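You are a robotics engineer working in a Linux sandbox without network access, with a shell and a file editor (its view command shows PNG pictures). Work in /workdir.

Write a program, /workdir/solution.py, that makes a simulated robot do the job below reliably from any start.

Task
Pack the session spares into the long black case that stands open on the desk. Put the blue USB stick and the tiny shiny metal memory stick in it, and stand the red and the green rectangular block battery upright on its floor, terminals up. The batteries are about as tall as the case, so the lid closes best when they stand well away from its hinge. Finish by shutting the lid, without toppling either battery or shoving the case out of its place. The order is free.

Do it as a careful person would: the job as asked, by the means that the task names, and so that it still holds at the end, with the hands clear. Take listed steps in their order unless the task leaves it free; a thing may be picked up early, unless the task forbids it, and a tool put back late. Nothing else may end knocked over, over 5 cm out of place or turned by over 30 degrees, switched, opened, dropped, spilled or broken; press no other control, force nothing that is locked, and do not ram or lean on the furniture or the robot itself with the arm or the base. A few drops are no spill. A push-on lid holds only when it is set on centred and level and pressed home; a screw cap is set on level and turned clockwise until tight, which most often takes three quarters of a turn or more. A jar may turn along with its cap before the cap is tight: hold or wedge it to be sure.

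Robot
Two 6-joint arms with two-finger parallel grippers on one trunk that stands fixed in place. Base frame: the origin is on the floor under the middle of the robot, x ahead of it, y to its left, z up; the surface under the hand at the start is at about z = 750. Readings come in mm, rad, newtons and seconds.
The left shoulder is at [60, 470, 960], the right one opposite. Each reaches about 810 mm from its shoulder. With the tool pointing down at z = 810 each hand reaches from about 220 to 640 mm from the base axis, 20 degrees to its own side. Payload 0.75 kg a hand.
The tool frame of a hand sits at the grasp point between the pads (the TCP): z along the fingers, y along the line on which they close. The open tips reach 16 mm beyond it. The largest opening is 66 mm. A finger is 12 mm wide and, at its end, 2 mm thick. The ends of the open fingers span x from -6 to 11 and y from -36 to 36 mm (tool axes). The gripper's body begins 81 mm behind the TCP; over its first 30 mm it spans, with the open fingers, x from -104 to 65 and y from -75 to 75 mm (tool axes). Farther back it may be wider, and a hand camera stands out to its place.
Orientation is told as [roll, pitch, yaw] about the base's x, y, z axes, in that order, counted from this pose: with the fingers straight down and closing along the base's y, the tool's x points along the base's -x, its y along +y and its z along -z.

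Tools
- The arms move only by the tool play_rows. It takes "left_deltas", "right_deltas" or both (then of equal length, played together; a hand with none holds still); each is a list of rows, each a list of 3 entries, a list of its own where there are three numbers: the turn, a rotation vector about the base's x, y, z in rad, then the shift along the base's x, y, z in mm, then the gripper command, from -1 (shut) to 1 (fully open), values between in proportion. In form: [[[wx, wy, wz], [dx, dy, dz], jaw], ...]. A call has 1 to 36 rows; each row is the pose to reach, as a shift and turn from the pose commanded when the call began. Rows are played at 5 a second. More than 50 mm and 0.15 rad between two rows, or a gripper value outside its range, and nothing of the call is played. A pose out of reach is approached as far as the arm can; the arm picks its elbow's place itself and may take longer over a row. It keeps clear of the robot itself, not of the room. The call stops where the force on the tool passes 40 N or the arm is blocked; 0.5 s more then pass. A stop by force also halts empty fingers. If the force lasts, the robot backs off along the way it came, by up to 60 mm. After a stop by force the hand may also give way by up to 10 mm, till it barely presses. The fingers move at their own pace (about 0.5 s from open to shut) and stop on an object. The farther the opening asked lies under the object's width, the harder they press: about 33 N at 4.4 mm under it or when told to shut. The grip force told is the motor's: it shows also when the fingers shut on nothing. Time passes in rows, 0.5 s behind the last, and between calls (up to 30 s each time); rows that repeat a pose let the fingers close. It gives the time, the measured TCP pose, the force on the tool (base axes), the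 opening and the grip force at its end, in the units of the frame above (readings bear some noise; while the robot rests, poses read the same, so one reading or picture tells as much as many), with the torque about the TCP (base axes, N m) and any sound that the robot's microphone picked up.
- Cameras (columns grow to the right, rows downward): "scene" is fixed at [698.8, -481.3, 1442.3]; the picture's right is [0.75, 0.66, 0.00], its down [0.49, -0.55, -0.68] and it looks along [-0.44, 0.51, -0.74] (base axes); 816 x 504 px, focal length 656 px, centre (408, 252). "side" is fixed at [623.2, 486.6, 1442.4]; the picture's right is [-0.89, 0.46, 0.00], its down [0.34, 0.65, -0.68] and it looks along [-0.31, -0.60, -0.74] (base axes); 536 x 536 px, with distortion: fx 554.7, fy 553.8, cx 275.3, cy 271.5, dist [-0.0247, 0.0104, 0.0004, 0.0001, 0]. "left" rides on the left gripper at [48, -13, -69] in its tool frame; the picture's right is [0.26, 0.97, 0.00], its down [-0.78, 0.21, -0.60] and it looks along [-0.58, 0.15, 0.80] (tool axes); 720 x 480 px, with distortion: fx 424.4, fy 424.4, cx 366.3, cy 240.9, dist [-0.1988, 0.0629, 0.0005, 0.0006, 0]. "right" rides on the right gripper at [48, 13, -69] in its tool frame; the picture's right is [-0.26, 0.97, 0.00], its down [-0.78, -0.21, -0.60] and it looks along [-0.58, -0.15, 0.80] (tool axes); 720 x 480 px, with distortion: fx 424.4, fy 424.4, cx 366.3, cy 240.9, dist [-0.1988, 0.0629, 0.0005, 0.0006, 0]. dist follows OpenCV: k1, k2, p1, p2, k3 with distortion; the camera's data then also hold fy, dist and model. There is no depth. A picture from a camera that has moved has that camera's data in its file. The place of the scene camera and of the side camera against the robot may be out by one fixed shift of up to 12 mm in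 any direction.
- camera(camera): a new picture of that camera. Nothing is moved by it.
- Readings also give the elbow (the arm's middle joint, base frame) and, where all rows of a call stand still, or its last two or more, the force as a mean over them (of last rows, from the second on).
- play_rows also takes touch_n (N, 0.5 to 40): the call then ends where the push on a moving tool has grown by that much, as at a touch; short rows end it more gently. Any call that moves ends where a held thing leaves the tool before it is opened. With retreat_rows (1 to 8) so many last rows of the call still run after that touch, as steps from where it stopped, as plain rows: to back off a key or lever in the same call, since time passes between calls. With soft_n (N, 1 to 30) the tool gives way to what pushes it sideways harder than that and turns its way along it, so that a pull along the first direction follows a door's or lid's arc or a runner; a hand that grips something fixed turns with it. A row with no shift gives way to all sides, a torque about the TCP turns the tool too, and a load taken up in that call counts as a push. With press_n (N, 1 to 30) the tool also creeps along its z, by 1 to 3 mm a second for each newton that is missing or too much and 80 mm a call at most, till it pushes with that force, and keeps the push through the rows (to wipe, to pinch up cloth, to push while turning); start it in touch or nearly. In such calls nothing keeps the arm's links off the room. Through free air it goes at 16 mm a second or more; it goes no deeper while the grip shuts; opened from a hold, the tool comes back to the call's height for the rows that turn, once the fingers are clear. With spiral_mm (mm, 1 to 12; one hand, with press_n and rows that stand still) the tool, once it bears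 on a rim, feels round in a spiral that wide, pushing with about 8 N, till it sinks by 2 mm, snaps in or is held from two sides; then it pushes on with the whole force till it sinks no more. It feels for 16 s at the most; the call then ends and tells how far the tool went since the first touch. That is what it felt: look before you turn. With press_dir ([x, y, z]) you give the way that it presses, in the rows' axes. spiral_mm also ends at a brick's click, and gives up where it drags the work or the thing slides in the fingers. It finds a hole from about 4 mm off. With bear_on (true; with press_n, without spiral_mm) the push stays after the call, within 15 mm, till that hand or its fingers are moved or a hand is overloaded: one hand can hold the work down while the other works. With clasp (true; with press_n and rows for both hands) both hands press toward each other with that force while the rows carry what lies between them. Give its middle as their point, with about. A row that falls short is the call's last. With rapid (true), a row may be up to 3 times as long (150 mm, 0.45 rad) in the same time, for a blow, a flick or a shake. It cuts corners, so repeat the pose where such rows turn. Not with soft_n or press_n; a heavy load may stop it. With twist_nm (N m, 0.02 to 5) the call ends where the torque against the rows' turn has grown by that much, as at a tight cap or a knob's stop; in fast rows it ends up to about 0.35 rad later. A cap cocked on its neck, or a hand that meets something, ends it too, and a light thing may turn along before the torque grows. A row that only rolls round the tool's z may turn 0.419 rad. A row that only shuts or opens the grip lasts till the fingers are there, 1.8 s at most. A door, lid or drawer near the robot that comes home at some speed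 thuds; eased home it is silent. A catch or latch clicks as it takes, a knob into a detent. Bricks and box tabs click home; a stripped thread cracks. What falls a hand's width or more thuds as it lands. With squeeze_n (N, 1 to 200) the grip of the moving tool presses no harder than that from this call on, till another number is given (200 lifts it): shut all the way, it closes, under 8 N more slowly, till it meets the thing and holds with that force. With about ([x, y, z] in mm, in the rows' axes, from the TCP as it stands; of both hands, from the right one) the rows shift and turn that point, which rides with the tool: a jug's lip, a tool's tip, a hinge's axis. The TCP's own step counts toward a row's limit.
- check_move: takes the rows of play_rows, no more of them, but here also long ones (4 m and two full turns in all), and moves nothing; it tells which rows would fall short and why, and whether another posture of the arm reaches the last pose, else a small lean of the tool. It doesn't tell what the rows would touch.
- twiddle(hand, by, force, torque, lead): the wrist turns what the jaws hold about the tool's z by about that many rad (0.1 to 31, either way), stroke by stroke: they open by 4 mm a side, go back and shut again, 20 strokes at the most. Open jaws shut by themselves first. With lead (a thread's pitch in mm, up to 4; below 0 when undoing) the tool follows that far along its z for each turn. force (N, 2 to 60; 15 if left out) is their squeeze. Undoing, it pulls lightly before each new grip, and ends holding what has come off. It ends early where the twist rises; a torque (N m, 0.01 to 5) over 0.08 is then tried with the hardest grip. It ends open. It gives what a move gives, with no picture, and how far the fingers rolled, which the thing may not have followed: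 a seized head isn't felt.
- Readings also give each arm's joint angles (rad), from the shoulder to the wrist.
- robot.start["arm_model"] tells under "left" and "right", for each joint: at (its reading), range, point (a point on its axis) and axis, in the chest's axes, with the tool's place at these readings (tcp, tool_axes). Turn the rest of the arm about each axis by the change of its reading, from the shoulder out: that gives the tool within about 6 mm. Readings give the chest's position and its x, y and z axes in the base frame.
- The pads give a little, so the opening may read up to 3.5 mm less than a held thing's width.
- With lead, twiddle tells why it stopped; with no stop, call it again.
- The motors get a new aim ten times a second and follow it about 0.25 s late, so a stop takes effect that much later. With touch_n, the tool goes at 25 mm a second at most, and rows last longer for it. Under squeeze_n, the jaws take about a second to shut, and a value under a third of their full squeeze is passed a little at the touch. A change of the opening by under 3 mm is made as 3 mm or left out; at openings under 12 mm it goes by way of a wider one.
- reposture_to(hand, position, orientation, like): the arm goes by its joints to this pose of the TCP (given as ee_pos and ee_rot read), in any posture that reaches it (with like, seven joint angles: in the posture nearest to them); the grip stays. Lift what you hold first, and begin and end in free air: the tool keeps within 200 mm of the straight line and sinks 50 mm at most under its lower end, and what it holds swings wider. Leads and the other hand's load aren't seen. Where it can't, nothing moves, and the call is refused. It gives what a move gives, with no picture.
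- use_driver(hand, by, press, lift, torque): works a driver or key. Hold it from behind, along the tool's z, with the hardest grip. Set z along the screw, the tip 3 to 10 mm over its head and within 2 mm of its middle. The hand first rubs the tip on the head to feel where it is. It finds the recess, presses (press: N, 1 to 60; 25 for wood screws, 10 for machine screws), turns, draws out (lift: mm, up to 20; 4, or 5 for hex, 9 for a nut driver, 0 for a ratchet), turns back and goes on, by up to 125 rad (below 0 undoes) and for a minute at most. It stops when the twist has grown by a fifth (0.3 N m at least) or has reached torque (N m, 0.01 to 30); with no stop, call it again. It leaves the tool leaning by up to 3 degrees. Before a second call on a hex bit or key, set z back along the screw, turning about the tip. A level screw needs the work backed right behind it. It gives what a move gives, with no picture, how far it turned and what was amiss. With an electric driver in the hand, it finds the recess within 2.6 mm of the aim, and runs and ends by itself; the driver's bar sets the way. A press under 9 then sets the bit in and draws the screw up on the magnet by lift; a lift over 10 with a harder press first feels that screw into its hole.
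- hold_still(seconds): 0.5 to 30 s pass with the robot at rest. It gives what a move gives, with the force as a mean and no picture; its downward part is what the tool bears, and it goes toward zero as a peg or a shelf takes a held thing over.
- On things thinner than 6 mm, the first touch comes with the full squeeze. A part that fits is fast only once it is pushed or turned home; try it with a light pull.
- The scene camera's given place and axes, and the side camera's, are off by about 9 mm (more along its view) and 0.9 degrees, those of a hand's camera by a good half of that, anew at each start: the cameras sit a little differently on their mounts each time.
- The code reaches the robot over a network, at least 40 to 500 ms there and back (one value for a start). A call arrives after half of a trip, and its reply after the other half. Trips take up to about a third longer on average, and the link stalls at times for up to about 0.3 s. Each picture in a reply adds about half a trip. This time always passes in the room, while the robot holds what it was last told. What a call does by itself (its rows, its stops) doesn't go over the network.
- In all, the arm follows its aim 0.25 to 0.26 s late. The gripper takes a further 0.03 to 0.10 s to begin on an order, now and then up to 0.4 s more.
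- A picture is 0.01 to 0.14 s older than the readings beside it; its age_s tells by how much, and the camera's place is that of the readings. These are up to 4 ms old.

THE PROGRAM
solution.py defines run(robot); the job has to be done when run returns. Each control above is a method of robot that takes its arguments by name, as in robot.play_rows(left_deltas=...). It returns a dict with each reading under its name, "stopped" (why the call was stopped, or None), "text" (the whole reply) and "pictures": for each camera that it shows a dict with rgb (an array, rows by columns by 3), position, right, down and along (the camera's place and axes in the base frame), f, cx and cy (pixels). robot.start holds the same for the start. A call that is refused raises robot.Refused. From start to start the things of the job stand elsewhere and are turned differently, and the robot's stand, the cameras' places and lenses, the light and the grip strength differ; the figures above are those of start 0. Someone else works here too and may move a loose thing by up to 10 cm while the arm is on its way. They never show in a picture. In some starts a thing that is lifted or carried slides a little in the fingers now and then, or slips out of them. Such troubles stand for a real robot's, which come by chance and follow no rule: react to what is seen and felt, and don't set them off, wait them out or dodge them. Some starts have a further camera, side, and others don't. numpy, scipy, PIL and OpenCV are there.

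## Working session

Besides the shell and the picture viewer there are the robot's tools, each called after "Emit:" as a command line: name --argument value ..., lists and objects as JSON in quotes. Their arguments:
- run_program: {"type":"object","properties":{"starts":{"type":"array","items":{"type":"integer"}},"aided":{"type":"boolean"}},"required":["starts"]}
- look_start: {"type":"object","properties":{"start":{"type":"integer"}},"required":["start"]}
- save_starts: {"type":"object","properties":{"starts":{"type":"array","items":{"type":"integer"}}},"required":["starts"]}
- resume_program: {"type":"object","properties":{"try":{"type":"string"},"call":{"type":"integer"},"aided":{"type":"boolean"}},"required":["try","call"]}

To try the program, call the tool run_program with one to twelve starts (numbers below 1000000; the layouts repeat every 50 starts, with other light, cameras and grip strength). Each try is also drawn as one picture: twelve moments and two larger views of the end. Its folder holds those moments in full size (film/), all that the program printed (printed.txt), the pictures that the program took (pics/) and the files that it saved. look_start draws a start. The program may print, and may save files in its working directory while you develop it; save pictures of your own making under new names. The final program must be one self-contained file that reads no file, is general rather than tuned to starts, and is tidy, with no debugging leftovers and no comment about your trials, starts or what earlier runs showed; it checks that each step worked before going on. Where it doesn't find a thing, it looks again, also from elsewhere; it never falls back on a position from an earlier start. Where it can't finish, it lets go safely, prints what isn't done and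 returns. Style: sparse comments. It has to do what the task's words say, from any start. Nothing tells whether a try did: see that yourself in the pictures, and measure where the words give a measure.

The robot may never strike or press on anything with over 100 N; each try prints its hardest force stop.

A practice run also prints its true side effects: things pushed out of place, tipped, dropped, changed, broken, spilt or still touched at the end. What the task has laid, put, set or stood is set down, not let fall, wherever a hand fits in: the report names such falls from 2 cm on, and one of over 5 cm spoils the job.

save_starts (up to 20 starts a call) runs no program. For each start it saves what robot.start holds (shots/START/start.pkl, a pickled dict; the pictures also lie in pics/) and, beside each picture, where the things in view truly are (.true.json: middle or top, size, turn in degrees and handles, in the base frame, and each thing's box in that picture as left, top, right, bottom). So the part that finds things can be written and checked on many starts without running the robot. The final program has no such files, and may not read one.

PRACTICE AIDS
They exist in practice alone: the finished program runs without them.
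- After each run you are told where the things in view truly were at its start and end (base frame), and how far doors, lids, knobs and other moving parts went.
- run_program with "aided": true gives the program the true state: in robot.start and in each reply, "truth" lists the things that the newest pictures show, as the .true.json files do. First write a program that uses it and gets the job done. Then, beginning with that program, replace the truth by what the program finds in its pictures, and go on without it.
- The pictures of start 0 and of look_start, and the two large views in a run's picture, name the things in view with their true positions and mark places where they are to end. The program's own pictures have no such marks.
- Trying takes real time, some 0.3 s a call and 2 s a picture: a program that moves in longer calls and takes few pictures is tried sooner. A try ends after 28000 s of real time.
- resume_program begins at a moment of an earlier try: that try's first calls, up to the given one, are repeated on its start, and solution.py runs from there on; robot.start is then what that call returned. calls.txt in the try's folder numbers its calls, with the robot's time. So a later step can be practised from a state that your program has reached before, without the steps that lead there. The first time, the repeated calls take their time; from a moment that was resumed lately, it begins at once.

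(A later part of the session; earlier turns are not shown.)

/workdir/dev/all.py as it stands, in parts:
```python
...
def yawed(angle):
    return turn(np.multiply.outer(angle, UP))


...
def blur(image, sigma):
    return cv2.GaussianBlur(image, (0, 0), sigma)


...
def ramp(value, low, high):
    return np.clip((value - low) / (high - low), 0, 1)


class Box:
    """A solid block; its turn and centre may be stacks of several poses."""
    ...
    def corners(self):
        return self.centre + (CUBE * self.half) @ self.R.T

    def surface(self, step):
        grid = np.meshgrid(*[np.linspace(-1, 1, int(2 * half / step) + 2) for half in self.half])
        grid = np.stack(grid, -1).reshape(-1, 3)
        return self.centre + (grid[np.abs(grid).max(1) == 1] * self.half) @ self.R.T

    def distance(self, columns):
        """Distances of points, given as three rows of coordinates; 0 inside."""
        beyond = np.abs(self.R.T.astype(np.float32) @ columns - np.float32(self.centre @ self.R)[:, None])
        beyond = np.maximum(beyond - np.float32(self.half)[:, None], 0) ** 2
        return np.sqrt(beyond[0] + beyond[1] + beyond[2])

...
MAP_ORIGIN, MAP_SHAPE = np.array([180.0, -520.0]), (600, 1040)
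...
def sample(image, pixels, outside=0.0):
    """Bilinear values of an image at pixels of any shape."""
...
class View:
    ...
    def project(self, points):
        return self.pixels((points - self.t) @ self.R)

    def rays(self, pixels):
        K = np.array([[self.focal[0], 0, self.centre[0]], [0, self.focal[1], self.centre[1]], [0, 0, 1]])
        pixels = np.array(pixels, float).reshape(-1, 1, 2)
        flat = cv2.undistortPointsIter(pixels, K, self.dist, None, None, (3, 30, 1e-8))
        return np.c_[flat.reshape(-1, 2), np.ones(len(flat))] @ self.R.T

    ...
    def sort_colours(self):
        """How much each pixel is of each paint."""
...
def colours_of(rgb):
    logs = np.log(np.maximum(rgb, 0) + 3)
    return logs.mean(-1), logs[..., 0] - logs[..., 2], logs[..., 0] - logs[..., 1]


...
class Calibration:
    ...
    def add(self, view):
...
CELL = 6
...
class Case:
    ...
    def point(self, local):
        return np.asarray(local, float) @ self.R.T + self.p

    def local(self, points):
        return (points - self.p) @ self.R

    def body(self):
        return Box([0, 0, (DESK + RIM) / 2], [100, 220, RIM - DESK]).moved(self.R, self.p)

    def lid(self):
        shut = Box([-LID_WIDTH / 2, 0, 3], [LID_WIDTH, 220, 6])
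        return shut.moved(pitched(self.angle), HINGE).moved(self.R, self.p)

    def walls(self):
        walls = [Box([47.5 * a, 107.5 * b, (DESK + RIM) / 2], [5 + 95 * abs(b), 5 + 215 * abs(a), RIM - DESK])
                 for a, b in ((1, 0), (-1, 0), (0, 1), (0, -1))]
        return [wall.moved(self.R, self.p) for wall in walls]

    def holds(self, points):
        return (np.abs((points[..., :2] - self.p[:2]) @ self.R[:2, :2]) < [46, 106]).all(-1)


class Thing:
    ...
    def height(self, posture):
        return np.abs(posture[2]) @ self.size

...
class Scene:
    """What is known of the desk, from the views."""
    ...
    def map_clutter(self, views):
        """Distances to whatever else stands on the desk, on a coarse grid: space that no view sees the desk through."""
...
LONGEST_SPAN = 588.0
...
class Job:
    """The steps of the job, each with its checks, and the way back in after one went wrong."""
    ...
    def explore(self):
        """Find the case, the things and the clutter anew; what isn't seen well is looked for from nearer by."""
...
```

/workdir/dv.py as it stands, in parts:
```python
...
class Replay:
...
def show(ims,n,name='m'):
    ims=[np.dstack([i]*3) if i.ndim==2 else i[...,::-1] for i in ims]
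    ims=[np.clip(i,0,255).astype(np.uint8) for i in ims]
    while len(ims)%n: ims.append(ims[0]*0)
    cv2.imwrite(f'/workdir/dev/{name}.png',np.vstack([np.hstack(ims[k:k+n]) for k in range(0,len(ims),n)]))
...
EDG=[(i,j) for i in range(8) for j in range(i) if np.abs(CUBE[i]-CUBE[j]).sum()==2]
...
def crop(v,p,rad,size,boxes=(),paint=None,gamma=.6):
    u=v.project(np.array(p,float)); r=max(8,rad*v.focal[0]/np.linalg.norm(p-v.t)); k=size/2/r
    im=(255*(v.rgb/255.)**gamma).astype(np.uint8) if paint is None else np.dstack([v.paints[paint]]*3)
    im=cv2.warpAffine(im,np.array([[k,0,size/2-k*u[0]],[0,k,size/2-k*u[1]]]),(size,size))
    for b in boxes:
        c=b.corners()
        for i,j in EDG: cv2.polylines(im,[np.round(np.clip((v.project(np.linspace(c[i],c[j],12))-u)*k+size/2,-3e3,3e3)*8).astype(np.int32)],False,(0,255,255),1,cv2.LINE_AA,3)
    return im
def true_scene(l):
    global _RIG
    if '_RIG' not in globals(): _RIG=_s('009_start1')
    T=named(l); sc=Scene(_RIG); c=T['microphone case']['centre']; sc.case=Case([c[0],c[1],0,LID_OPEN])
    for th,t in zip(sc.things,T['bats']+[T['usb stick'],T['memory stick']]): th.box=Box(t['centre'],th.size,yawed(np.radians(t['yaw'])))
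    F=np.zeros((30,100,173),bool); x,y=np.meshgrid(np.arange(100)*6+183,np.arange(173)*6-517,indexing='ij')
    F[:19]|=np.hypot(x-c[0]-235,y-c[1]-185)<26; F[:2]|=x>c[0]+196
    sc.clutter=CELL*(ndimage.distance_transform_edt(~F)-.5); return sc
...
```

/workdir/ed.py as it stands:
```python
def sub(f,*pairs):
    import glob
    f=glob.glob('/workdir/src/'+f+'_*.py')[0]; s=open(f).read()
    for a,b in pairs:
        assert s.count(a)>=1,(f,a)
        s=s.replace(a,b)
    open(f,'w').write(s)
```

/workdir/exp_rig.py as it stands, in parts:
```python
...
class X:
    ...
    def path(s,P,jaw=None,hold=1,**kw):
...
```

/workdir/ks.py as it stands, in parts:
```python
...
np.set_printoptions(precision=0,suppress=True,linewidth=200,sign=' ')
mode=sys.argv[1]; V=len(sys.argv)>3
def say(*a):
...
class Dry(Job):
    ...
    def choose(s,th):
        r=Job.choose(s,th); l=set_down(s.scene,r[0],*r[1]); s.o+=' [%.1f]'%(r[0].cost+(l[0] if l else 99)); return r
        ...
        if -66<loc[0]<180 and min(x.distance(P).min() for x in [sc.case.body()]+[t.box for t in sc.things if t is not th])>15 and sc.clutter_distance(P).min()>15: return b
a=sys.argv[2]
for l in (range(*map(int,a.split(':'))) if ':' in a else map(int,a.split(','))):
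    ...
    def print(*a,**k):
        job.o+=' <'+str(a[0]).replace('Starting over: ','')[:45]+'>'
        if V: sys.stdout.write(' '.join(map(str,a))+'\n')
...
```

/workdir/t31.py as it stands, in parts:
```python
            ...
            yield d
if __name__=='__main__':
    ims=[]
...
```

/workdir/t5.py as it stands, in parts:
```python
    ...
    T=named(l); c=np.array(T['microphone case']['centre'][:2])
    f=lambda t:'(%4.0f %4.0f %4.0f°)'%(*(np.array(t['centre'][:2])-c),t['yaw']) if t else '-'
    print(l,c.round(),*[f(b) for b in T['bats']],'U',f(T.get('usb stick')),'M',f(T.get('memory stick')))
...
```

View /workdir/dev/m.png

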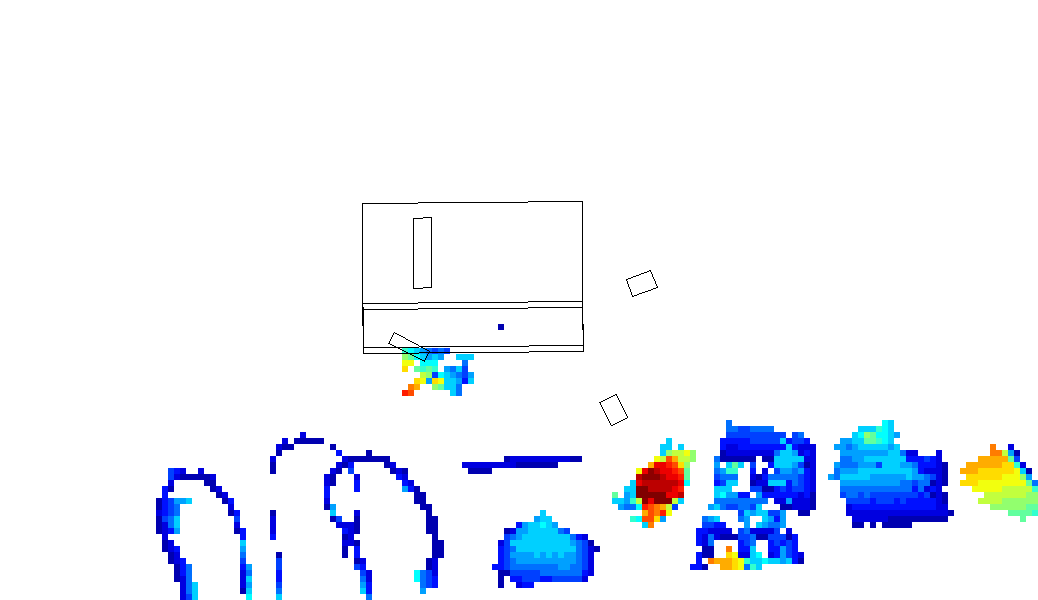

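```bash
cd /workdir && sed -n 40,175p src/b_view.py
```

```text
    padded[:len(flat)] = flat
    values = cv2.remap(image, padded.reshape(-1, 1024, 2), None, cv2.INTER_LINEAR, borderValue=(outside,) * 4)
    return values.reshape((-1,) + image.shape[2:])[:len(flat)].reshape(pixels.shape[:-1] + image.shape[2:])


class View:
    """One picture, with the best known pose of its camera."""

    def __init__(self, name, picture, reading, arm=None):
        self.name, self.arm = name, arm
        self.rgb = np.ascontiguousarray(picture["rgb"], np.uint8)
        self.focal = np.array([picture["f"], picture.get("fy", picture["f"])], float)
        self.centre = np.array([picture["cx"], picture["cy"]], float)
        self.dist = np.array(picture.get("dist", np.zeros(5)), float)
        self.read_R = proper(np.array([picture["right"], picture["down"], picture["along"]], float).T)
        self.read_t = np.array(picture["position"], float)
        self.R, self.t = self.read_R, self.read_t
        self.reading = reading
        if arm:
            self.q, self.gap = joints_of(reading, arm), reading[name + "_finger_gap"]
            self.tool_R, self.tool_p = read_pose(reading, arm)
        self.sort_colours()

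    def pixels(self, local):
        """Pixels of points in the camera's own axes; far off the picture where they can't be seen."""
        depth = np.maximum(local[..., 2], 1e-3)
        x, y = local[..., 0] / depth, local[..., 1] / depth
        r2 = np.minimum(x * x + y * y, 2.5)
        k1, k2, p1, p2, k3 = self.dist
        k = 1 + r2 * (k1 + r2 * (k2 + r2 * k3))
        x, y = np.clip(x, -5, 5), np.clip(y, -5, 5)
        bent = [x * k + 2 * p1 * x * y + p2 * (r2 + 2 * x * x), y * k + p1 * (r2 + 2 * y * y) + 2 * p2 * x * y]
        return np.stack(bent, -1) * self.focal + self.centre

    def project(self, points):
        return self.pixels((points - self.t) @ self.R)

    def rays(self, pixels):
        K = np.array([[self.focal[0], 0, self.centre[0]], [0, self.focal[1], self.centre[1]], [0, 0, 1]])
        pixels = np.array(pixels, float).reshape(-1, 1, 2)
        flat = cv2.undistortPointsIter(pixels, K, self.dist, None, None, (3, 30, 1e-8))
        return np.c_[flat.reshape(-1, 2), np.ones(len(flat))] @ self.R.T

    def reach(self, z):
        """The depth at which each line of sight comes down to a level."""
        return (z - self.t[2]) / np.minimum(self.sight[..., 2], -1e-3)

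    def sort_colours(self):
        """How much each pixel is of each paint."""
        light, warm, red = colours_of(blur(self.rgb.astype(np.float32), 0.9))
        tint = tint_of(warm, red)
        wood = np.interp(light, [1.5, 2.4, 4.3, 4.9, 5.15, 5.55], [0.8, 1.45, 1.4, 1.05, 0.72, 0.22])
        paints = {"red": ramp(tint - np.interp(light, [2.4, 3.0, 3.4], [0.6, 0.2, 0.05]), 0.03, 0.33),
                  "green": ramp(-tint - np.interp(light, [1.5, 2.4, 4.7, 5.0], [0.3, 0, 0, 0.18]), 0.05, 0.27),
                  "blue": ramp(-warm, 0.0, 0.28) * ramp(light, 2.0, 2.8),
                  "pale": ramp(warm / wood, 0.9, 0.4)}
        paints["grey"] = paints["pale"] * ramp(np.max([paints[name] for name in COLOURS], axis=0), 1, 0.4)
        paints["black"] = (paints["grey"] + ramp(light, 4.9, 2.9)) / 2
        self.paints = {name: (255 * paint).astype(np.uint8) for name, paint in paints.items()}
        white = np.maximum(ramp(light, 4.8, 5.15) * paints["pale"], ramp(self.rgb.min(-1), 120.0, 170.0))
        small, wide = (disk(4), np.ones((65, 65))) if self.arm else (disk(2), np.ones((9, 9)))
        for name in COLOURS:
            glare = np.uint8(cv2.morphologyEx(self.paints[name], cv2.MORPH_CLOSE, wide) * white)
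            self.paints[name] = cv2.morphologyEx(np.maximum(self.paints[name], glare), cv2.MORPH_CLOSE, small)

    def cover(self, solids, grow=0):
        """Mask of the pixels that convex solids cover; each is given by points on its edges."""
        mask = np.zeros(self.rgb.shape[:2], np.uint8)
        for points in solids:
            local = (points - self.t) @ self.R
            local = local[local[:, 2] > 2]
            if len(local) < 3:
                continue
            flat = np.clip(local[:, :2] / local[:, 2:], -30, 30).astype(np.float32)
            hull = cv2.convexHull(flat)[:, 0]
            rim = np.linspace(hull, np.roll(hull, -1, 0), 16, axis=1, dtype=float).reshape(-1, 2)
            rim *= np.minimum(1, 4.5 / (np.abs(rim).max(1, keepdims=True) + 1e-6))
            outline = self.pixels(np.c_[rim, np.ones(len(rim))])
            cv2.fillPoly(mask, [np.round(outline * 8).astype(np.int32)], 1, shift=3)
        return (cv2.dilate(mask, disk(grow)) if grow else mask) > 0

    def own_fingers(self, grow=6):
        if not self.arm:
            return np.zeros(self.rgb.shape[:2], bool)
        R, p = self.arm.true_pose(self.tool_R, self.tool_p, self.q)
        fingers = [finger_points(self.gap, side) for side in (-1, 1)]
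        parts = [f[(f[:, 2] <= near) & (f[:, 2] >= far)] for f in fingers for near, far in ((16, -27), (-25, -90))]
        return self.cover([part @ R.T + p for part in parts], grow)

    def flatten(self, image, z=DESK, outside=0.0):
        """The image as seen from above on a level plane, at one pixel per mm."""
        rows, cols = MAP_SHAPE
        x, y = np.meshgrid(np.arange(-4, rows + 4, 4) + 1.5, np.arange(-4, cols + 4, 4) + 1.5, indexing="ij")
        coarse = self.project(np.stack([x + MAP_ORIGIN[0], y + MAP_ORIGIN[1], np.full(x.shape, z)], -1))
        fine = cv2.resize(coarse.astype(np.float32), None, fx=4, fy=4)[4:-4, 4:-4]
        return cv2.remap(image, fine, None, cv2.INTER_LINEAR, borderValue=(outside,) * 4)

    def find_grain(self):
        """Fine texture of the bare desk, flattened, and where there is any."""
        height = self.t[2] - DESK
        flat = self.flatten(blur(self.rgb.astype(np.float32), max(0.3, 0.45 * self.focal[0] / height)))
        _, warm, red = colours_of(blur(flat, 1))
        bare = (warm > 0.95) & (red > 0.24 * warm) & (red < 0.3 + 0.33 * warm) & (flat[..., 0] > 14)
        bare = cv2.morphologyEx(bare.astype(np.uint8), cv2.MORPH_CLOSE, disk(1))
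        bare &= self.flatten((~self.own_fingers()).astype(np.uint8))
        x, y = np.ogrid[:MAP_SHAPE[0], :MAP_SHAPE[1]]
        near = np.hypot(x + MAP_ORIGIN[0] - self.t[0], y + MAP_ORIGIN[1] - self.t[1]) < 2.2 * height
        bare = (cv2.erode(bare, disk(3)) * near).astype(np.float32)

        def mean(image, sigma):
            return blur(image * bare, sigma) / (blur(bare, sigma) + 1e-4)

        light = np.log(flat.sum(2) + 10)
        detail = (mean(light, 0.8) - mean(light, 3)) * bare
        self.grain = (40 * np.clip(detail / (np.sqrt(mean(detail ** 2, 6)) + 0.004), -3, 3)).astype(np.int8)
        self.bare = bare > 0
        self.grain_pose = self.R, self.t


def colours_of(rgb):
    logs = np.log(np.maximum(rgb, 0) + 3)
    return logs.mean(-1), logs[..., 0] - logs[..., 2], logs[..., 0] - logs[..., 1]


def tint_of(warm, red):
    """Wood, grey and blue lie on one curve of hues: how far off it a hue lies toward red, or below 0 toward green."""
    return red - np.interp(warm - red, [-0.6, 0, 0.5, 0.9, 1.3, 2], [-0.45, 0.02, 0.29, 0.46, 0.53, 0.57])


def joints_of(reading, arm):
    return np.array(reading[arm.name + "_joint angles"])[arm.JOINTS]


def read_pose(reading, arm):
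    R = Rotation.from_euler("xyz", reading[arm.name + "_ee_rot"]).as_matrix() @ DOWNWARD
    return R, np.array(reading[arm.name + "_ee_pos"], float)
```

```bash
cd /workdir && cat ds.py | head -60; ls dev/ds | wc -l; ls runs/*/log2.pkl | wc -l; du -sh runs dev; df -h . | tail -1
```

```text
exec(open('dv.py').read())
import copy
def lean(v): return {k:(copy.deepcopy(x) if k=='arm' else x) for k,x in v.__dict__.items() if k not in('paints','grain','bare','reading','sight')}
def plain(x):
    if isinstance(x,(list,tuple)): return [plain(y) for y in x]
    if isinstance(x,dict): return {k:plain(y) for k,y in x.items()}
    n=type(x).__name__
    if n=='View': return ('V',plain(lean(x)))
    if n in('Arm','Box','Case','Thing'): return (n,plain(x.__dict__))
    return x
for run in sys.argv[1:]:
    s=open(f'/workdir/runs/{run}/solution.py').read().split('import pickle,traceback')[0]
    G={'say':lambda *a:None,'__name__':'sol'}; exec(compile(s,'sol','exec'),G); J=G['Job']; rp=Replay(run); D=[]
    def tr(): return [x for _,_,x in rp.L[:rp.n+1] if x.get('truth')][-1]['truth']
    def watch(job,views):
        g=job.grasp
        D.append(plain(dict(kind='held' if g and g.arm.name==views[0].name else 'watch',n=rp.n,views=views,case=job.scene.case,thing=g and g.thing,load=g and g.load,pose=g and job.rig.pose(g.arm),truth=tr())))
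    li=J.look_inside
    def look_inside(job):
        v=li(job); D.append(plain(dict(kind='inside',n=rp.n,views=v,case=job.scene.case,things=job.scene.things,truth=tr()))); return v
    ft=G['Scene'].fit_thing
    def fit_thing(sc,thing,posture,spot,views):
        r=ft(sc,thing,posture,spot,views)
        if len(views)==1: D.append(plain(dict(kind='confirm',n=rp.n,views=views,case=sc.case,thing=thing,q=r[0],truth=tr())))
        return r
    J.watch=watch; J.look_inside=look_inside; G['Scene'].fit_thing=fit_thing
    try: J(rp).work()
    except End as e: print(run,'ended at',e,'of',len(rp.L))
    pickle.dump(D,open(f'dev/ds/{run}.pkl','wb')); print(run,len(D),flush=True)
81
126
11G	runs
2.8G	dev
/dev/vda        252G   16G   67G  19% /
```

```bash
cd /workdir && mkdir -p dev/cl && cat > ds6.py <<'E'
exec(open('dv.py').read())
def say(*a): pass
class Done(BaseException): pass
runs=sorted(r.split('/')[-2] for r in glob.glob('runs/0[2-9]*/log2.pkl'))[::-1]
seen=set(); R=[]
for r in runs:
    s=r.split('start')[1]
    if s not in seen: seen.add(s); R.append(r)
for run in R[int(sys.argv[1])::2]:
    if os.path.exists(f'dev/cl/{run}.pkl'): continue
    def mc(sc,views):
        for v in views: v.arm=bool(v.arm); v.paints=v.grain=v.bare=v.reading=v.sight=v.depth=None; v.rgb=cv2.imencode('.png',v.rgb)[1]; v.clear=cv2.imencode('.png',v.clear)[1]
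        pickle.dump((sc.case,sc.things,views),open(f'dev/cl/{run}.pkl','wb')); raise Done
    Scene.map_clutter=mc
    try: Job(Replay(run)).explore()
    except Done: print(run,flush=True)
    except BaseException as e: print(run,'fail',repr(e),flush=True)
E
export OMP_NUM_THREADS=1; (timeout 560 python ds6.py 0 > dev/a0.txt 2>&1 & timeout 560 python ds6.py 1 > dev/a1.txt 2>&1; wait); grep fail dev/a[01].txt; ls dev/cl | wc -l
```

```text
50
```

```bash
cd /workdir && cat > t41.py <<'E'
exec(open('dv.py').read())
def say(*a): pass
def load(f):
    case,things,views=pickle.load(open(f,'rb')); sc=Scene(None); sc.case,sc.things=case,things
    for v in views:
        v.rgb=cv2.imdecode(v.rgb,1); v.clear=cv2.imdecode(v.clear,0); v.sort_colours()
        rows, cols = np.mgrid[:v.clear.shape[0]:3, :v.clear.shape[1]:3]
        v.sight = v.rays(np.c_[cols.ravel(), rows.ravel()]).reshape(rows.shape + (3,)).astype(np.float32)
    return sc,views
def hmap(sc,k=2):
    H=(sc.clutter<0).sum(0)*CELL
    im=cv2.applyColorMap(np.uint8(np.clip(H*2,0,255)),cv2.COLORMAP_JET); im[H==0]=255
    im=cv2.resize(im,None,fx=k,fy=k,interpolation=cv2.INTER_NEAREST)
    for b in [sc.case.body(),sc.case.lid()]+[t.box for t in sc.things if t.box]:
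        c=(b.corners()[:,:2]-MAP_ORIGIN)[:,::-1]*k/6
        for i,j in EDG: cv2.line(im,tuple(np.int32(c[i])),tuple(np.int32(c[j])),(0,0,0))
    return im
def stats(sc):
    H=(sc.clutter<0).sum(0)*CELL; x,y=np.meshgrid(np.arange(100)*6+183,np.arange(173)*6-517,indexing='ij')
    L=sc.case.local(np.stack([x,y,0*x],-1)); x,y=L[...,0],L[...,1]
    free=(x<185)&(np.abs(y)<330)
    sh=np.hypot(x-235,y-185)<22; sty=(np.abs(x-210)<15)&(np.abs(y-50)<60); pad=np.hypot(x-305,y-70)<25
    return (H[free]>0).sum(),H[free].max(),int(np.median(H[sh])),(H[sty]>0).sum(),int(np.median(H[pad]))
if __name__=='__main__' and len(sys.argv)>1:
    ims=[]
    for f in sorted(glob.glob('dev/cl/*.pkl'))[int(sys.argv[1])::2]:
        sc,views=load(f); sc.map_clutter(views); print(f[7:-4],*stats(sc),flush=True)
        im=hmap(sc)[30:,40:-40].copy(); cv2.putText(im,f[7:-4].replace('_start',' '),(2,12),0,.45,(0,0,0)); cv2.imwrite(f[:-3]+'png',im)
E
export OMP_NUM_THREADS=1; (python t41.py 0 > dev/a0.txt 2>&1 & python t41.py 1 > dev/a1.txt 2>&1; wait); sort dev/a[01].txt > dev/base.txt; column -c 160 dev/base.txt
```

```text
bash: column: command not found
```

```bash
cd /workdir && paste - - - < dev/base.txt; cat > mm.py <<'E'
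import sys,cv2,numpy as np
n=int(sys.argv[1]); ims=[cv2.imread(f) for f in sys.argv[2:]]
while len(ims)%n: ims.append(ims[0]*0)
cv2.imwrite('dev/m.png',np.vstack([np.hstack(ims[k:k+n]) for k in range(0,len(ims),n)]))
E
python mm.py 5 $(sort -k2,2nr dev/base.txt | head -20 | awk '{print "dev/cl/"$1".png"}')
```

```text
020_start35 51 126 90 39 42	020_start36 0 0 114 35 36	020_start37 15 42 120 42 42
020_start38 27 96 120 37 42	020_start39 21 84 120 73 36	021_start52 17 36 120 32 42
021_start64 6 36 114 41 36	021_start68 31 96 114 48 42	021_start70 32 102 120 42 0
021_start78 10 114 114 58 36	021_start79 12 36 120 42 36	021_start81 186 48 120 32 42
021_start89 20 42 126 45 24	025_start73 25 36 114 38 42	026_start113 15 30 120 44 36
026_start123 24 36 120 40 42	027_start102 8 36 120 47 36	027_start173 23 42 120 43 42
027_start223 29 36 126 46 42	030_start183 22 36 126 38 42	031_start176 26 36 120 56 42
031_start184 20 36 120 53 42	032_start160 27 36 114 38 42	032_start178 13 42 120 52 39
033_start156 0 0 117 41 42	033_start169 15 36 120 45 42	033_start182 28 36 126 35 42
034_start125 11 30 114 50 36	034_start137 10 42 120 50 36	034_start138 20 36 126 38 42
034_start139 30 72 120 64 36	034_start200 19 72 117 67 39	034_start201 38 132 120 48 42
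034_start202 9 36 120 36 36	034_start203 3 30 120 36 36	034_start204 1 36 120 36 42
034_start205 10 36 114 41 36	034_start206 0 0 114 30 42	034_start207 18 42 114 35 42
036_start212 26 36 114 30 42	044_start46 19 30 120 37 42	046_start246 16 30 120 41 42
046_start323 22 36 114 38 42	046_start330 31 36 114 48 42	046_start344 25 36 120 37 42
046_start346 10 30 114 50 42	046_start94 20 36 114 38 42	048_start402 82 108 120 33 36
048_start411 11 30 114 47 42	048_start412 18 30 120 40 42	
```

View /workdir/dev/m.png

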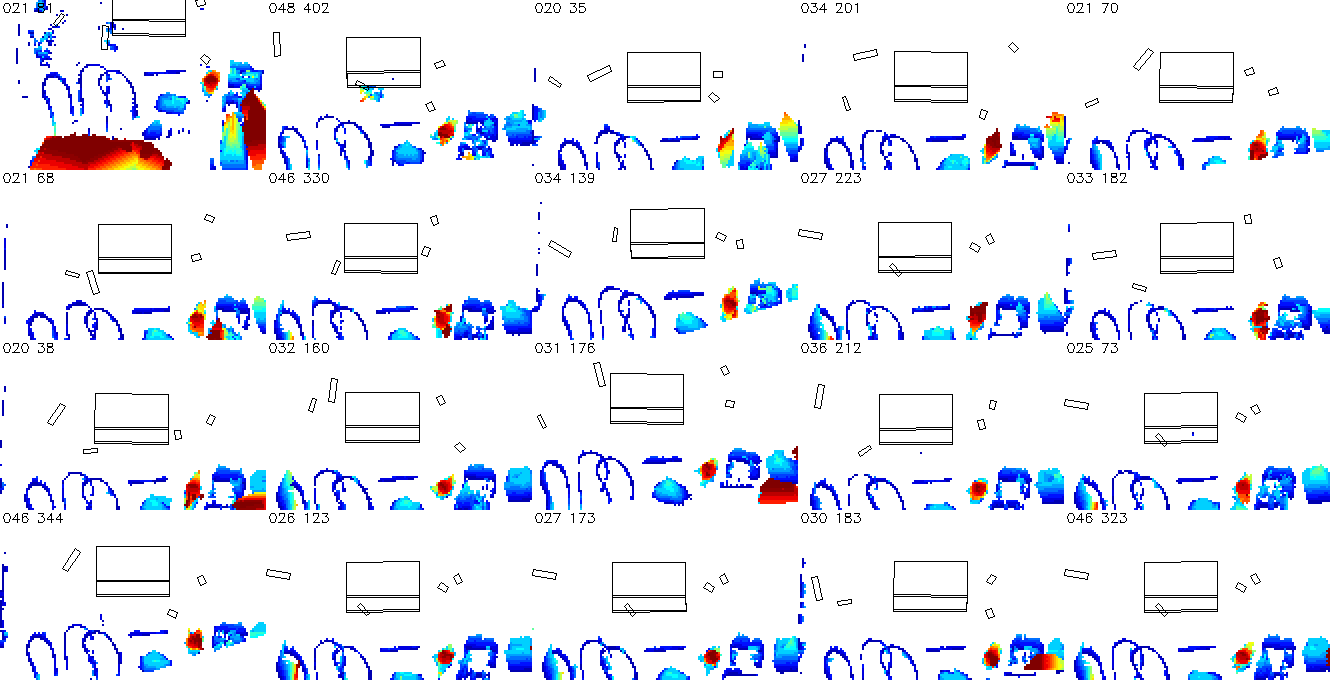

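```bash
cd /workdir && cat > t42.py <<'E'
import sys; A=sys.argv[1:]; sys.argv=sys.argv[:1]
exec(open('t41.py').read())
ims=[]
for name,pt in (('048_start402',[115,-40,750]),('021_start81',[40,-260,750])):
    sc,views=load(f'dev/cl/{name}.pkl'); p=sc.case.point(pt); row=[];row2=[]
    for v in views:
        u=v.project(p)
        if not sample(v.clear,u[None])[0]: continue
        a=crop(v,p,110,150,gamma=.5); b=crop(v,p,110,150,paint='grey'); b=np.uint8((b>70)*255)
        c=sample(blur(v.rgb.astype(np.float32),2),u[None])[0]; print(name,v.name,c,colours_of(c))
        row.append(a); row2.append(b)
    row=(row+[row[0]*0]*9)[:9]; row2=(row2+[row[0]*0]*9)[:9]; ims+=row+row2
show(ims,9)
E
python t42.py
```

```text
048_start402 right [36.17 31.49 27.2 ] (np.float32(3.5388877), np.float32(0.2600572), np.float32(0.12719345))
048_start402 left [48.86 45.08 40.56] (np.float32(3.8651848), np.float32(0.17428136), np.float32(0.07557583))
048_start402 left [46.92 43.42 38.66] (np.float32(3.8258913), np.float32(0.18092251), np.float32(0.072794914))
048_start402 right [20.47  8.19  2.48] (np.float32(2.4239657), np.float32(1.4551957), np.float32(0.7406938))
048_start402 right [17.78  5.14  0.87] (np.float32(2.1615732), np.float32(1.6797038), np.float32(0.9370618))
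048_start402 right [31.67 23.83 17.96] (np.float32(3.2927532), np.float32(0.50332093), np.float32(0.25638175))
048_start402 scene [19.45  4.76  0.89] (np.float32(2.1731207), np.float32(1.7529936), np.float32(1.0621252))
048_start402 side [16.41  4.9   0.45] (np.float32(2.090351), np.float32(1.7268381), np.float32(0.89889216))
021_start81 right [72.14 73.41 62.34] (np.float32(4.2783585), np.float32(0.1397419), np.float32(-0.016765118))
021_start81 left [115.56  75.63  33.73] (np.float32(4.247884), np.float32(1.1719377), np.float32(0.41060877))
021_start81 right [101.91 104.36  86.67] (np.float32(4.6084657), np.float32(0.1570611), np.float32(-0.023031235))
021_start81 right [220.1  249.67 254.39] (np.float32(5.49676), np.float32(-0.14296293), np.float32(-0.124483585))
021_start81 scene [152.77 134.83 100.11] (np.float32(4.870074), np.float32(0.41255522), np.float32(0.12233019))
021_start81 side [252.43 246.05 233.47] (np.float32(5.50881), np.float32(0.07711172), np.float32(0.025267124))
```

View /workdir/dev/m.png

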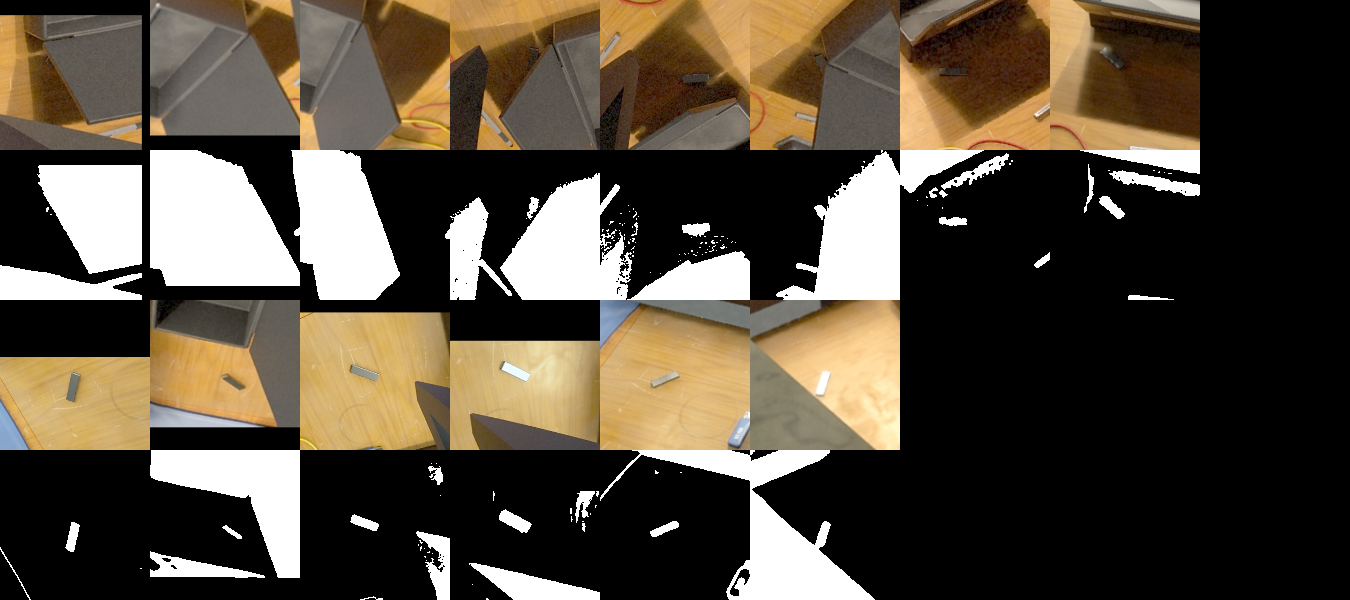

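```bash
cd /workdir && cat > t43.py <<'E'
import sys; A=sys.argv[1:]; sys.argv=sys.argv[:1]
exec(open('t41.py').read())
for f in sorted(glob.glob('dev/cl/*.pkl'))[int(A[0])::2]:
    sc,views=load(f); o=''
    keep=[dict(v.paints) for v in views]; lights=[colours_of(blur(v.rgb.astype(np.float32),.9))[0] for v in views]
    for k in range(3):
        for v,P,l in zip(views,keep,lights):
            v.paints=dict(P)
            if k==0: v.paints['red']=np.uint8(P['red']*(l>2.8)); v.paints['green']=np.uint8((P['green']>200)*255)
            if k==1: v.paints['red']=np.uint8((P['red']>200)*255); v.paints['green']=np.uint8((P['green']>200)*255)
            if k==2: v.paints['red']=np.uint8((P['red']>200)*(l>2.6)*255); v.paints['green']=np.uint8((P['green']>200)*255)
        sc.map_clutter(views); o+=' | %3d %3d %3d %3d %3d'%stats(sc)
        im=hmap(sc)[30:,40:-40].copy(); cv2.putText(im,f[7:-4].replace('_start',' '),(2,12),0,.45,(0,0,0)); cv2.imwrite(f[:-4]+f'_{k}.png',im)
    print('%-13s'%f[7:-4],o,flush=True)
E
export OMP_NUM_THREADS=1; (python t43.py 0 > dev/a0.txt 2>&1 & python t43.py 1 > dev/a1.txt 2>&1; wait); sort dev/a[01].txt
```

```text
020_start35    |  43 126  90  39  42 |  42  60  84  39  42 |  42  60  84  39  42
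020_start36    |   0   0 114  35  36 |   0   0 114  35  36 |   0   0 114  35  36
020_start37    |  15  42 120  42  42 |  15  42 120  42  42 |  15  42 120  42  42
020_start38    |  27  96 120  37  42 |  26  42 120  37  42 |  26  42 120  37  42
020_start39    |  14  84 120  73  36 |  14  42 120  72  36 |  14  42 120  72  36
021_start52    |  12  36 120  32  42 |  12  36 120  32  42 |  12  36 120  32  42
021_start64    |   6  36 114  41  36 |   6  36 114  41  36 |   6  36 114  41  36
021_start68    |  28  96 114  48  42 |  27  42 114  48  42 |  27  42 114  48  42
021_start70    |  31 102 120  42   0 |  29  36 120  42   0 |  29  36 120  42   0
021_start78    |   9 114 114  58  36 |   8 114 114  58  36 |   8 114 114  58  36
021_start79    |   9  36 120  42  36 |   9  36 120  33  36 |   9  36 120  33  36
021_start81    |  10  42 120  32  42 |  10  42 120  32  42 |  10  42 120  32  42
021_start89    |  16  42 126  45  24 |  16  42 126  45  24 |  16  42 126  45  24
025_start73    |  17  36 114  38  42 |  17  36 114  38  42 |  17  36 114  38  42
026_start113   |   7  30 120  44  36 |   7  30 120  43  36 |   7  30 120  43  36
026_start123   |  22  36 120  40  42 |  22  36 120  40  42 |  22  36 120  40  42
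027_start102   |   5  36 120  47  36 |   5  36 117  47  36 |   5  36 117  47  36
027_start173   |  20  42 120  43  42 |  20  42 120  43  42 |  20  42 120  43  42
027_start223   |  23  36 126  46  42 |  23  36 126  45  42 |  23  36 126  45  42
030_start183   |  20  36 126  38  42 |  20  36 126  38  42 |  20  36 126  38  42
031_start176   |  24  36 120  56  42 |  24  36 114  56  42 |  24  36 114  56  42
031_start184   |  17  36 120  53  42 |  17  36 120  53  42 |  17  36 120  53  42
032_start160   |  26  36 114  38  42 |  25  36 114  38  42 |  25  36 114  38  42
032_start178   |  13  42 120  52  39 |  10  36 120  52  39 |  10  36 120  52  39
033_start156   |   0   0 117  41  42 |   0   0 117  41  42 |   0   0 117  41  42
033_start169   |  15  36 120  45  42 |  15  36 120  45  42 |  15  36 120  45  42
033_start182   |  27  36 126  35  42 |  27  36 126  35  42 |  27  36 126  35  42
034_start125   |  11  30 114  50  36 |  11  30 114  50  36 |  11  30 114  50  36
034_start137   |   9  42 120  50  36 |   9  42 120  50  36 |   9  42 120  50  36
034_start138   |  19  36 126  38  42 |  19  36 126  38  42 |  19  36 126  38  42
034_start139   |  26  72 120  64  36 |  25  42 120  63  36 |  25  42 120  63  36
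034_start200   |  19  72 117  67  39 |  18  72 117  67  39 |  18  72 117  67  39
034_start201   |  38 132 120  48  42 |  37  42 120  48  42 |  37  42 120  48  42
034_start202   |   9  36 120  36  36 |   9  36 120  36  36 |   9  36 120  36  36
034_start203   |   3  30 120  36  36 |   3  30 120  36  36 |   3  30 120  36  36
034_start204   |   1  36 120  36  42 |   1  36 120  36  42 |   1  36 120  36  42
034_start205   |   8  36 114  41  36 |   8  36 114  41  36 |   8  36 114  41  36
034_start206   |   0   0 114  30  42 |   0   0 114  30  42 |   0   0 114  30  42
034_start207   |  14  42 114  35  42 |  14  42 114  35  42 |  14  42 114  35  42
036_start212   |  24  36 114  30  42 |  20  36 114  30  42 |  20  36 114  30  42
044_start46    |  10  30 120  37  42 |  10  30 120  37  42 |  10  30 120  37  42
046_start246   |   8  30 120  41  42 |   8  30 120  41  42 |   8  30 120  41  42
046_start323   |  20  36 114  38  42 |  20  36 114  38  42 |  20  36 114  38  42
046_start330   |  17  36 114  48  42 |  17  36 114  48  42 |  17  36 114  48  42
046_start344   |  20  36 120  37  42 |  20  36 120  37  42 |  20  36 120  37  42
046_start346   |   6  30 114  50  42 |   6  30 114  50  42 |   6  30 114  50  42
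046_start94    |  16  36 114  38  42 |  16  36 114  38  42 |  16  36 114  38  42
048_start402   |  17  30 120  33  36 |  17  30 120  30  36 |  16  30 120  30  36
048_start411   |  10  30 114  47  42 |  10  30 114  47  42 |  10  30 114  47  42
048_start412   |  11  30 120  40  42 |  11  30 120  40  42 |  11  30 120  40  42
```

```bash
cd /workdir && cat > /tmp/e.py <<'E'
from ed import sub
sub('d',
("""            odd = np.max([view.paints[name] for name in ("grey", "red", "green")], axis=0) > 70
""","""            odd = (view.paints["grey"] > 70) | (np.maximum(view.paints["red"], view.paints["green"]) > 200)
"""))
sub('e',
("""    cost = 2 * ramp(span, 520, LONGEST_SPAN) ** 2 + ramp(pitch, 0.7, 0.3) ** 2 + ramp(spare, 0.35, 0.08) ** 2
""","""    cost = 2 * ramp(span, 520, LONGEST_SPAN) ** 2 + ramp(pitch, 0.7, 0.3) ** 2 + ramp(spare, 0.35, 0.08) ** 2
    # in a nearly straight arm the joints' friction reads as a force that stops the move
    cost += 3 * ramp(span, 574, LONGEST_SPAN)
"""))
E
PYTHONPATH=/workdir python /tmp/e.py; cat > t44.py <<'E'
"""t44.py thing-index n: which places in the case can be grasped"""
exec(open('ks.py').read().split('a=sys.argv[2]')[0].replace('mode=sys.argv[1]; V=len(sys.argv)>3','V=0'))
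k=int(sys.argv[1]); good=0; N=int(sys.argv[2]); rng=np.random.default_rng(k); t0=time.time()
for n in range(N):
    sc=true_scene([0,1,2,3,11,12,28,23][n%8]); job=Dry(sc); sc.battery_side=1; th=sc.things[k]
    order=[2,3,0,1]; berth={2:([0,-50,759.5],0),3:([0,-20,757.5],0),0:([-16,30,779],0)}
    for j in order[:order.index(k)]: sc.things[j].box=Box(sc.case.point(berth[j][0]),sc.things[j].size); sc.things[j].packed=True
    while 1:
        post=th.postures[1] if th.standing else np.eye(3); yaw=rng.uniform(0,6.28)
        c=[rng.uniform(-40,40),rng.uniform(0,100) if th.standing else rng.uniform(-100,10),755+th.height(post)/2]; b=Box(sc.case.point(c),th.size,yawed(yaw)@post); P=np.float32(b.surface(3).T)
        if min(x.distance(P).min() for x in sc.case.walls()+[t.box for t in sc.things if t.packed])>.3 and sc.case.holds(b.corners()).all(): break
    th.box=b
    try: g,t,_=Job.choose(job,th); r='%s %.1f caution %.1f %s'%(g.arm.name,g.cost,sc.caution,'case' if sc.case.holds(t[0][0]) else 'desk'); good+=1
    except Trouble: r='--'
    print('%4.0f %4.0f %4.0f'%(c[0],c[1],np.degrees(yaw)%180),r,flush=True)
print(good,'of',N,time.time()-t0)
E
export OMP_NUM_THREADS=1; (python t44.py 3 40 > dev/a0.txt 2>&1 & python t44.py 2 40 > dev/a1.txt 2>&1; wait); paste dev/a0.txt dev/a1.txt | expand -t 48
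```

```text
 -21  -12   31 right 4.4 caution 1.0 case        -16  -10   94 --
   7  -19  155 left 5.8 caution 1.0 case           8  -20   33 right 3.4 caution 1.0 case
 -17  -29  164 right 5.2 caution 1.0 case         12  -55  126 right 3.6 caution 1.0 case
   9  -78  144 --                                  7   -5    6 right 1.8 caution 1.0 case
  20  -17   65 right 6.6 caution 1.0 case         -0  -24  118 right 5.8 caution 1.0 case
 -26    6  126 right 4.0 caution 1.0 case         -4  -46   36 right 1.8 caution 1.0 case
   9    7   44 right 2.2 caution 1.0 case          0    3   43 right 2.4 caution 1.0 case
  -1   -7  107 right 3.6 caution 0.4 case          6  -32   90 right 3.2 caution 0.4 case
  17  -76  167 --                                 -4  -65  173 right 2.9 caution 1.0 case
 -24  -18   10 right 7.0 caution 1.0 case         -5  -67   76 --
 -10    0  140 right 2.6 caution 1.0 case         -3  -26   66 right 5.7 caution 1.0 case
   5  -18  152 left 3.8 caution 1.0 case          -4  -11  139 right 3.4 caution 1.0 case
 -13  -71  173 --                                  4  -13  117 right 6.0 caution 1.0 case
 -20  -84  155 right 4.4 caution 1.0 case        -19  -49   74 --
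  13   -3  149 right 1.6 caution 1.0 case          7  -31  169 right 0.4 caution 1.0 case
  21    3   63 right 4.6 caution 1.0 case         -9  -37   55 right 3.9 caution 1.0 case
  -0  -14   95 right 3.6 caution 0.4 case         -1    1   64 right 5.2 caution 1.0 case
   5    6  134 left 6.0 caution 1.0 case          -1   -2  102 left 11.7 caution 0.4 case
 -13  -15    0 right 2.0 caution 1.0 case         -3  -61   88 --
   9  -14   61 right 5.1 caution 1.0 case         -5  -34   55 right 3.9 caution 1.0 case
 -11  -21  141 left 8.6 caution 1.0 case           8  -52   88 right 3.4 caution 0.4 case
  13  -82  138 right 5.6 caution 1.0 case          2  -53   88 right 3.6 caution 0.4 case
  13  -21  175 left 3.3 caution 1.0 case         -12   -7  121 right 5.1 caution 1.0 case
   9   -1   60 right 4.4 caution 1.0 case          2  -72   18 right 6.2 caution 1.0 case
  -1  -10   36 right 2.8 caution 1.0 case         -5  -22  155 right 2.0 caution 1.0 case
  24    0  111 left 9.1 caution 1.0 case          -9  -20  137 right 5.2 caution 1.0 case
   0    2   68 right 5.0 caution 1.0 case         -4  -21  112 right 6.1 caution 1.0 case
   1   -9  138 left 3.9 caution 1.0 case          -2   -6   20 right 2.0 caution 1.0 case
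  11  -19  100 right 6.8 caution 1.0 case         13   -7   97 right 5.3 caution 0.4 case
 -22  -79   16 right 7.6 caution 1.0 case         -7  -14  133 right 3.7 caution 1.0 case
 -20  -76  150 right 5.3 caution 1.0 case          4  -26   19 right 1.1 caution 1.0 case
 -19  -20  109 --                                -11  -32  109 --
   8  -20   87 right 4.3 caution 0.4 case         -3  -66   69 right 7.0 caution 0.4 case
 -12  -12  106 --                                 12  -25   42 right 4.0 caution 1.0 case
   3   -1   74 right 5.9 caution 1.0 case         30    1   89 --
 -25   -5  133 right 3.8 caution 1.0 case        -27   -1   92 --
  10  -18   84 left 7.1 caution 1.0 case         -22  -11   73 --
 -19   -8  134 right 5.6 caution 1.0 case         33  -56   88 --
 -13    7  143 right 3.1 caution 1.0 case         19  -32  110 right 7.4 caution 1.0 case
 -22  -83  142 right 4.2 caution 1.0 case          5  -78  179 right 5.9 caution 0.4 case
35 of 40 60.191312074661255                     31 of 40 25.21489715576172
```

```bash
cd /workdir && cat > /tmp/e.py <<'E'
from ed import sub
sub('f',
("""product([None] + thing.postures, (1.0, 0.4))""","""product([None] + thing.postures, (1.0, 0.4, 0.0))"""))
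E
PYTHONPATH=/workdir python /tmp/e.py; export OMP_NUM_THREADS=1; (python t44.py 3 40 > dev/a0.txt 2>&1 & python t44.py 2 40 > dev/a1.txt 2>&1; wait); grep -h "0\.0 \|--\|of" dev/a0.txt dev/a1.txt;  python t44.py 0 24
```

```text
   9  -78  144 left 9.4 caution 0.0 case
  17  -76  167 right 4.6 caution 0.0 case
 -13  -71  173 --
 -19  -20  109 --
 -12  -12  106 --
37 of 40 61.422454595565796
 -16  -10   94 --
  -5  -67   76 right 3.4 caution 0.0 case
 -19  -49   74 right 7.3 caution 0.0 case
  -3  -61   88 right 2.5 caution 0.0 case
 -11  -32  109 right 5.4 caution 0.0 case
  30    1   89 --
 -27   -1   92 --
 -22  -11   73 right 10.0 caution 0.0 case
  33  -56   88 --
36 of 40 25.830578565597534
  18   54   38 left 7.2 caution 0.4 desk
  14   65   45 left 8.2 caution 0.0 desk
  15   65  173 right 5.2 caution 0.0 desk
  -9   14   68 left 6.4 caution 0.0 desk
   2   31   80 left 4.8 caution 0.4 desk
   6   32  129 right 8.3 caution 1.0 desk
 -13   39   34 left 8.1 caution 0.4 desk
 -16   67   29 right 17.8 caution 0.4 desk
  -3   76  161 right 9.7 caution 0.0 desk
   2   79  179 left 4.6 caution 1.0 desk
  19   71  149 right 11.8 caution 0.4 desk
  -2   23  116 right 7.8 caution 0.4 desk
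  19   61   15 right 6.6 caution 1.0 desk
 -19   24   22 --
   7   55  104 left 5.7 caution 1.0 desk
   5   29  111 right 5.2 caution 0.4 desk
 -10   55  165 left 9.4 caution 0.4 desk
 -10   43   21 right 10.0 caution 1.0 desk
   1   34  137 right 8.4 caution 0.4 desk
 -15   18  178 left 7.1 caution 1.0 desk
  17   17   61 left 5.0 caution 1.0 desk
   7   32  172 right 7.8 caution 1.0 desk
  14   20   67 left 5.4 caution 1.0 desk
  -0   74   26 right 8.8 caution 1.0 desk
23 of 24 80.73453521728516
```

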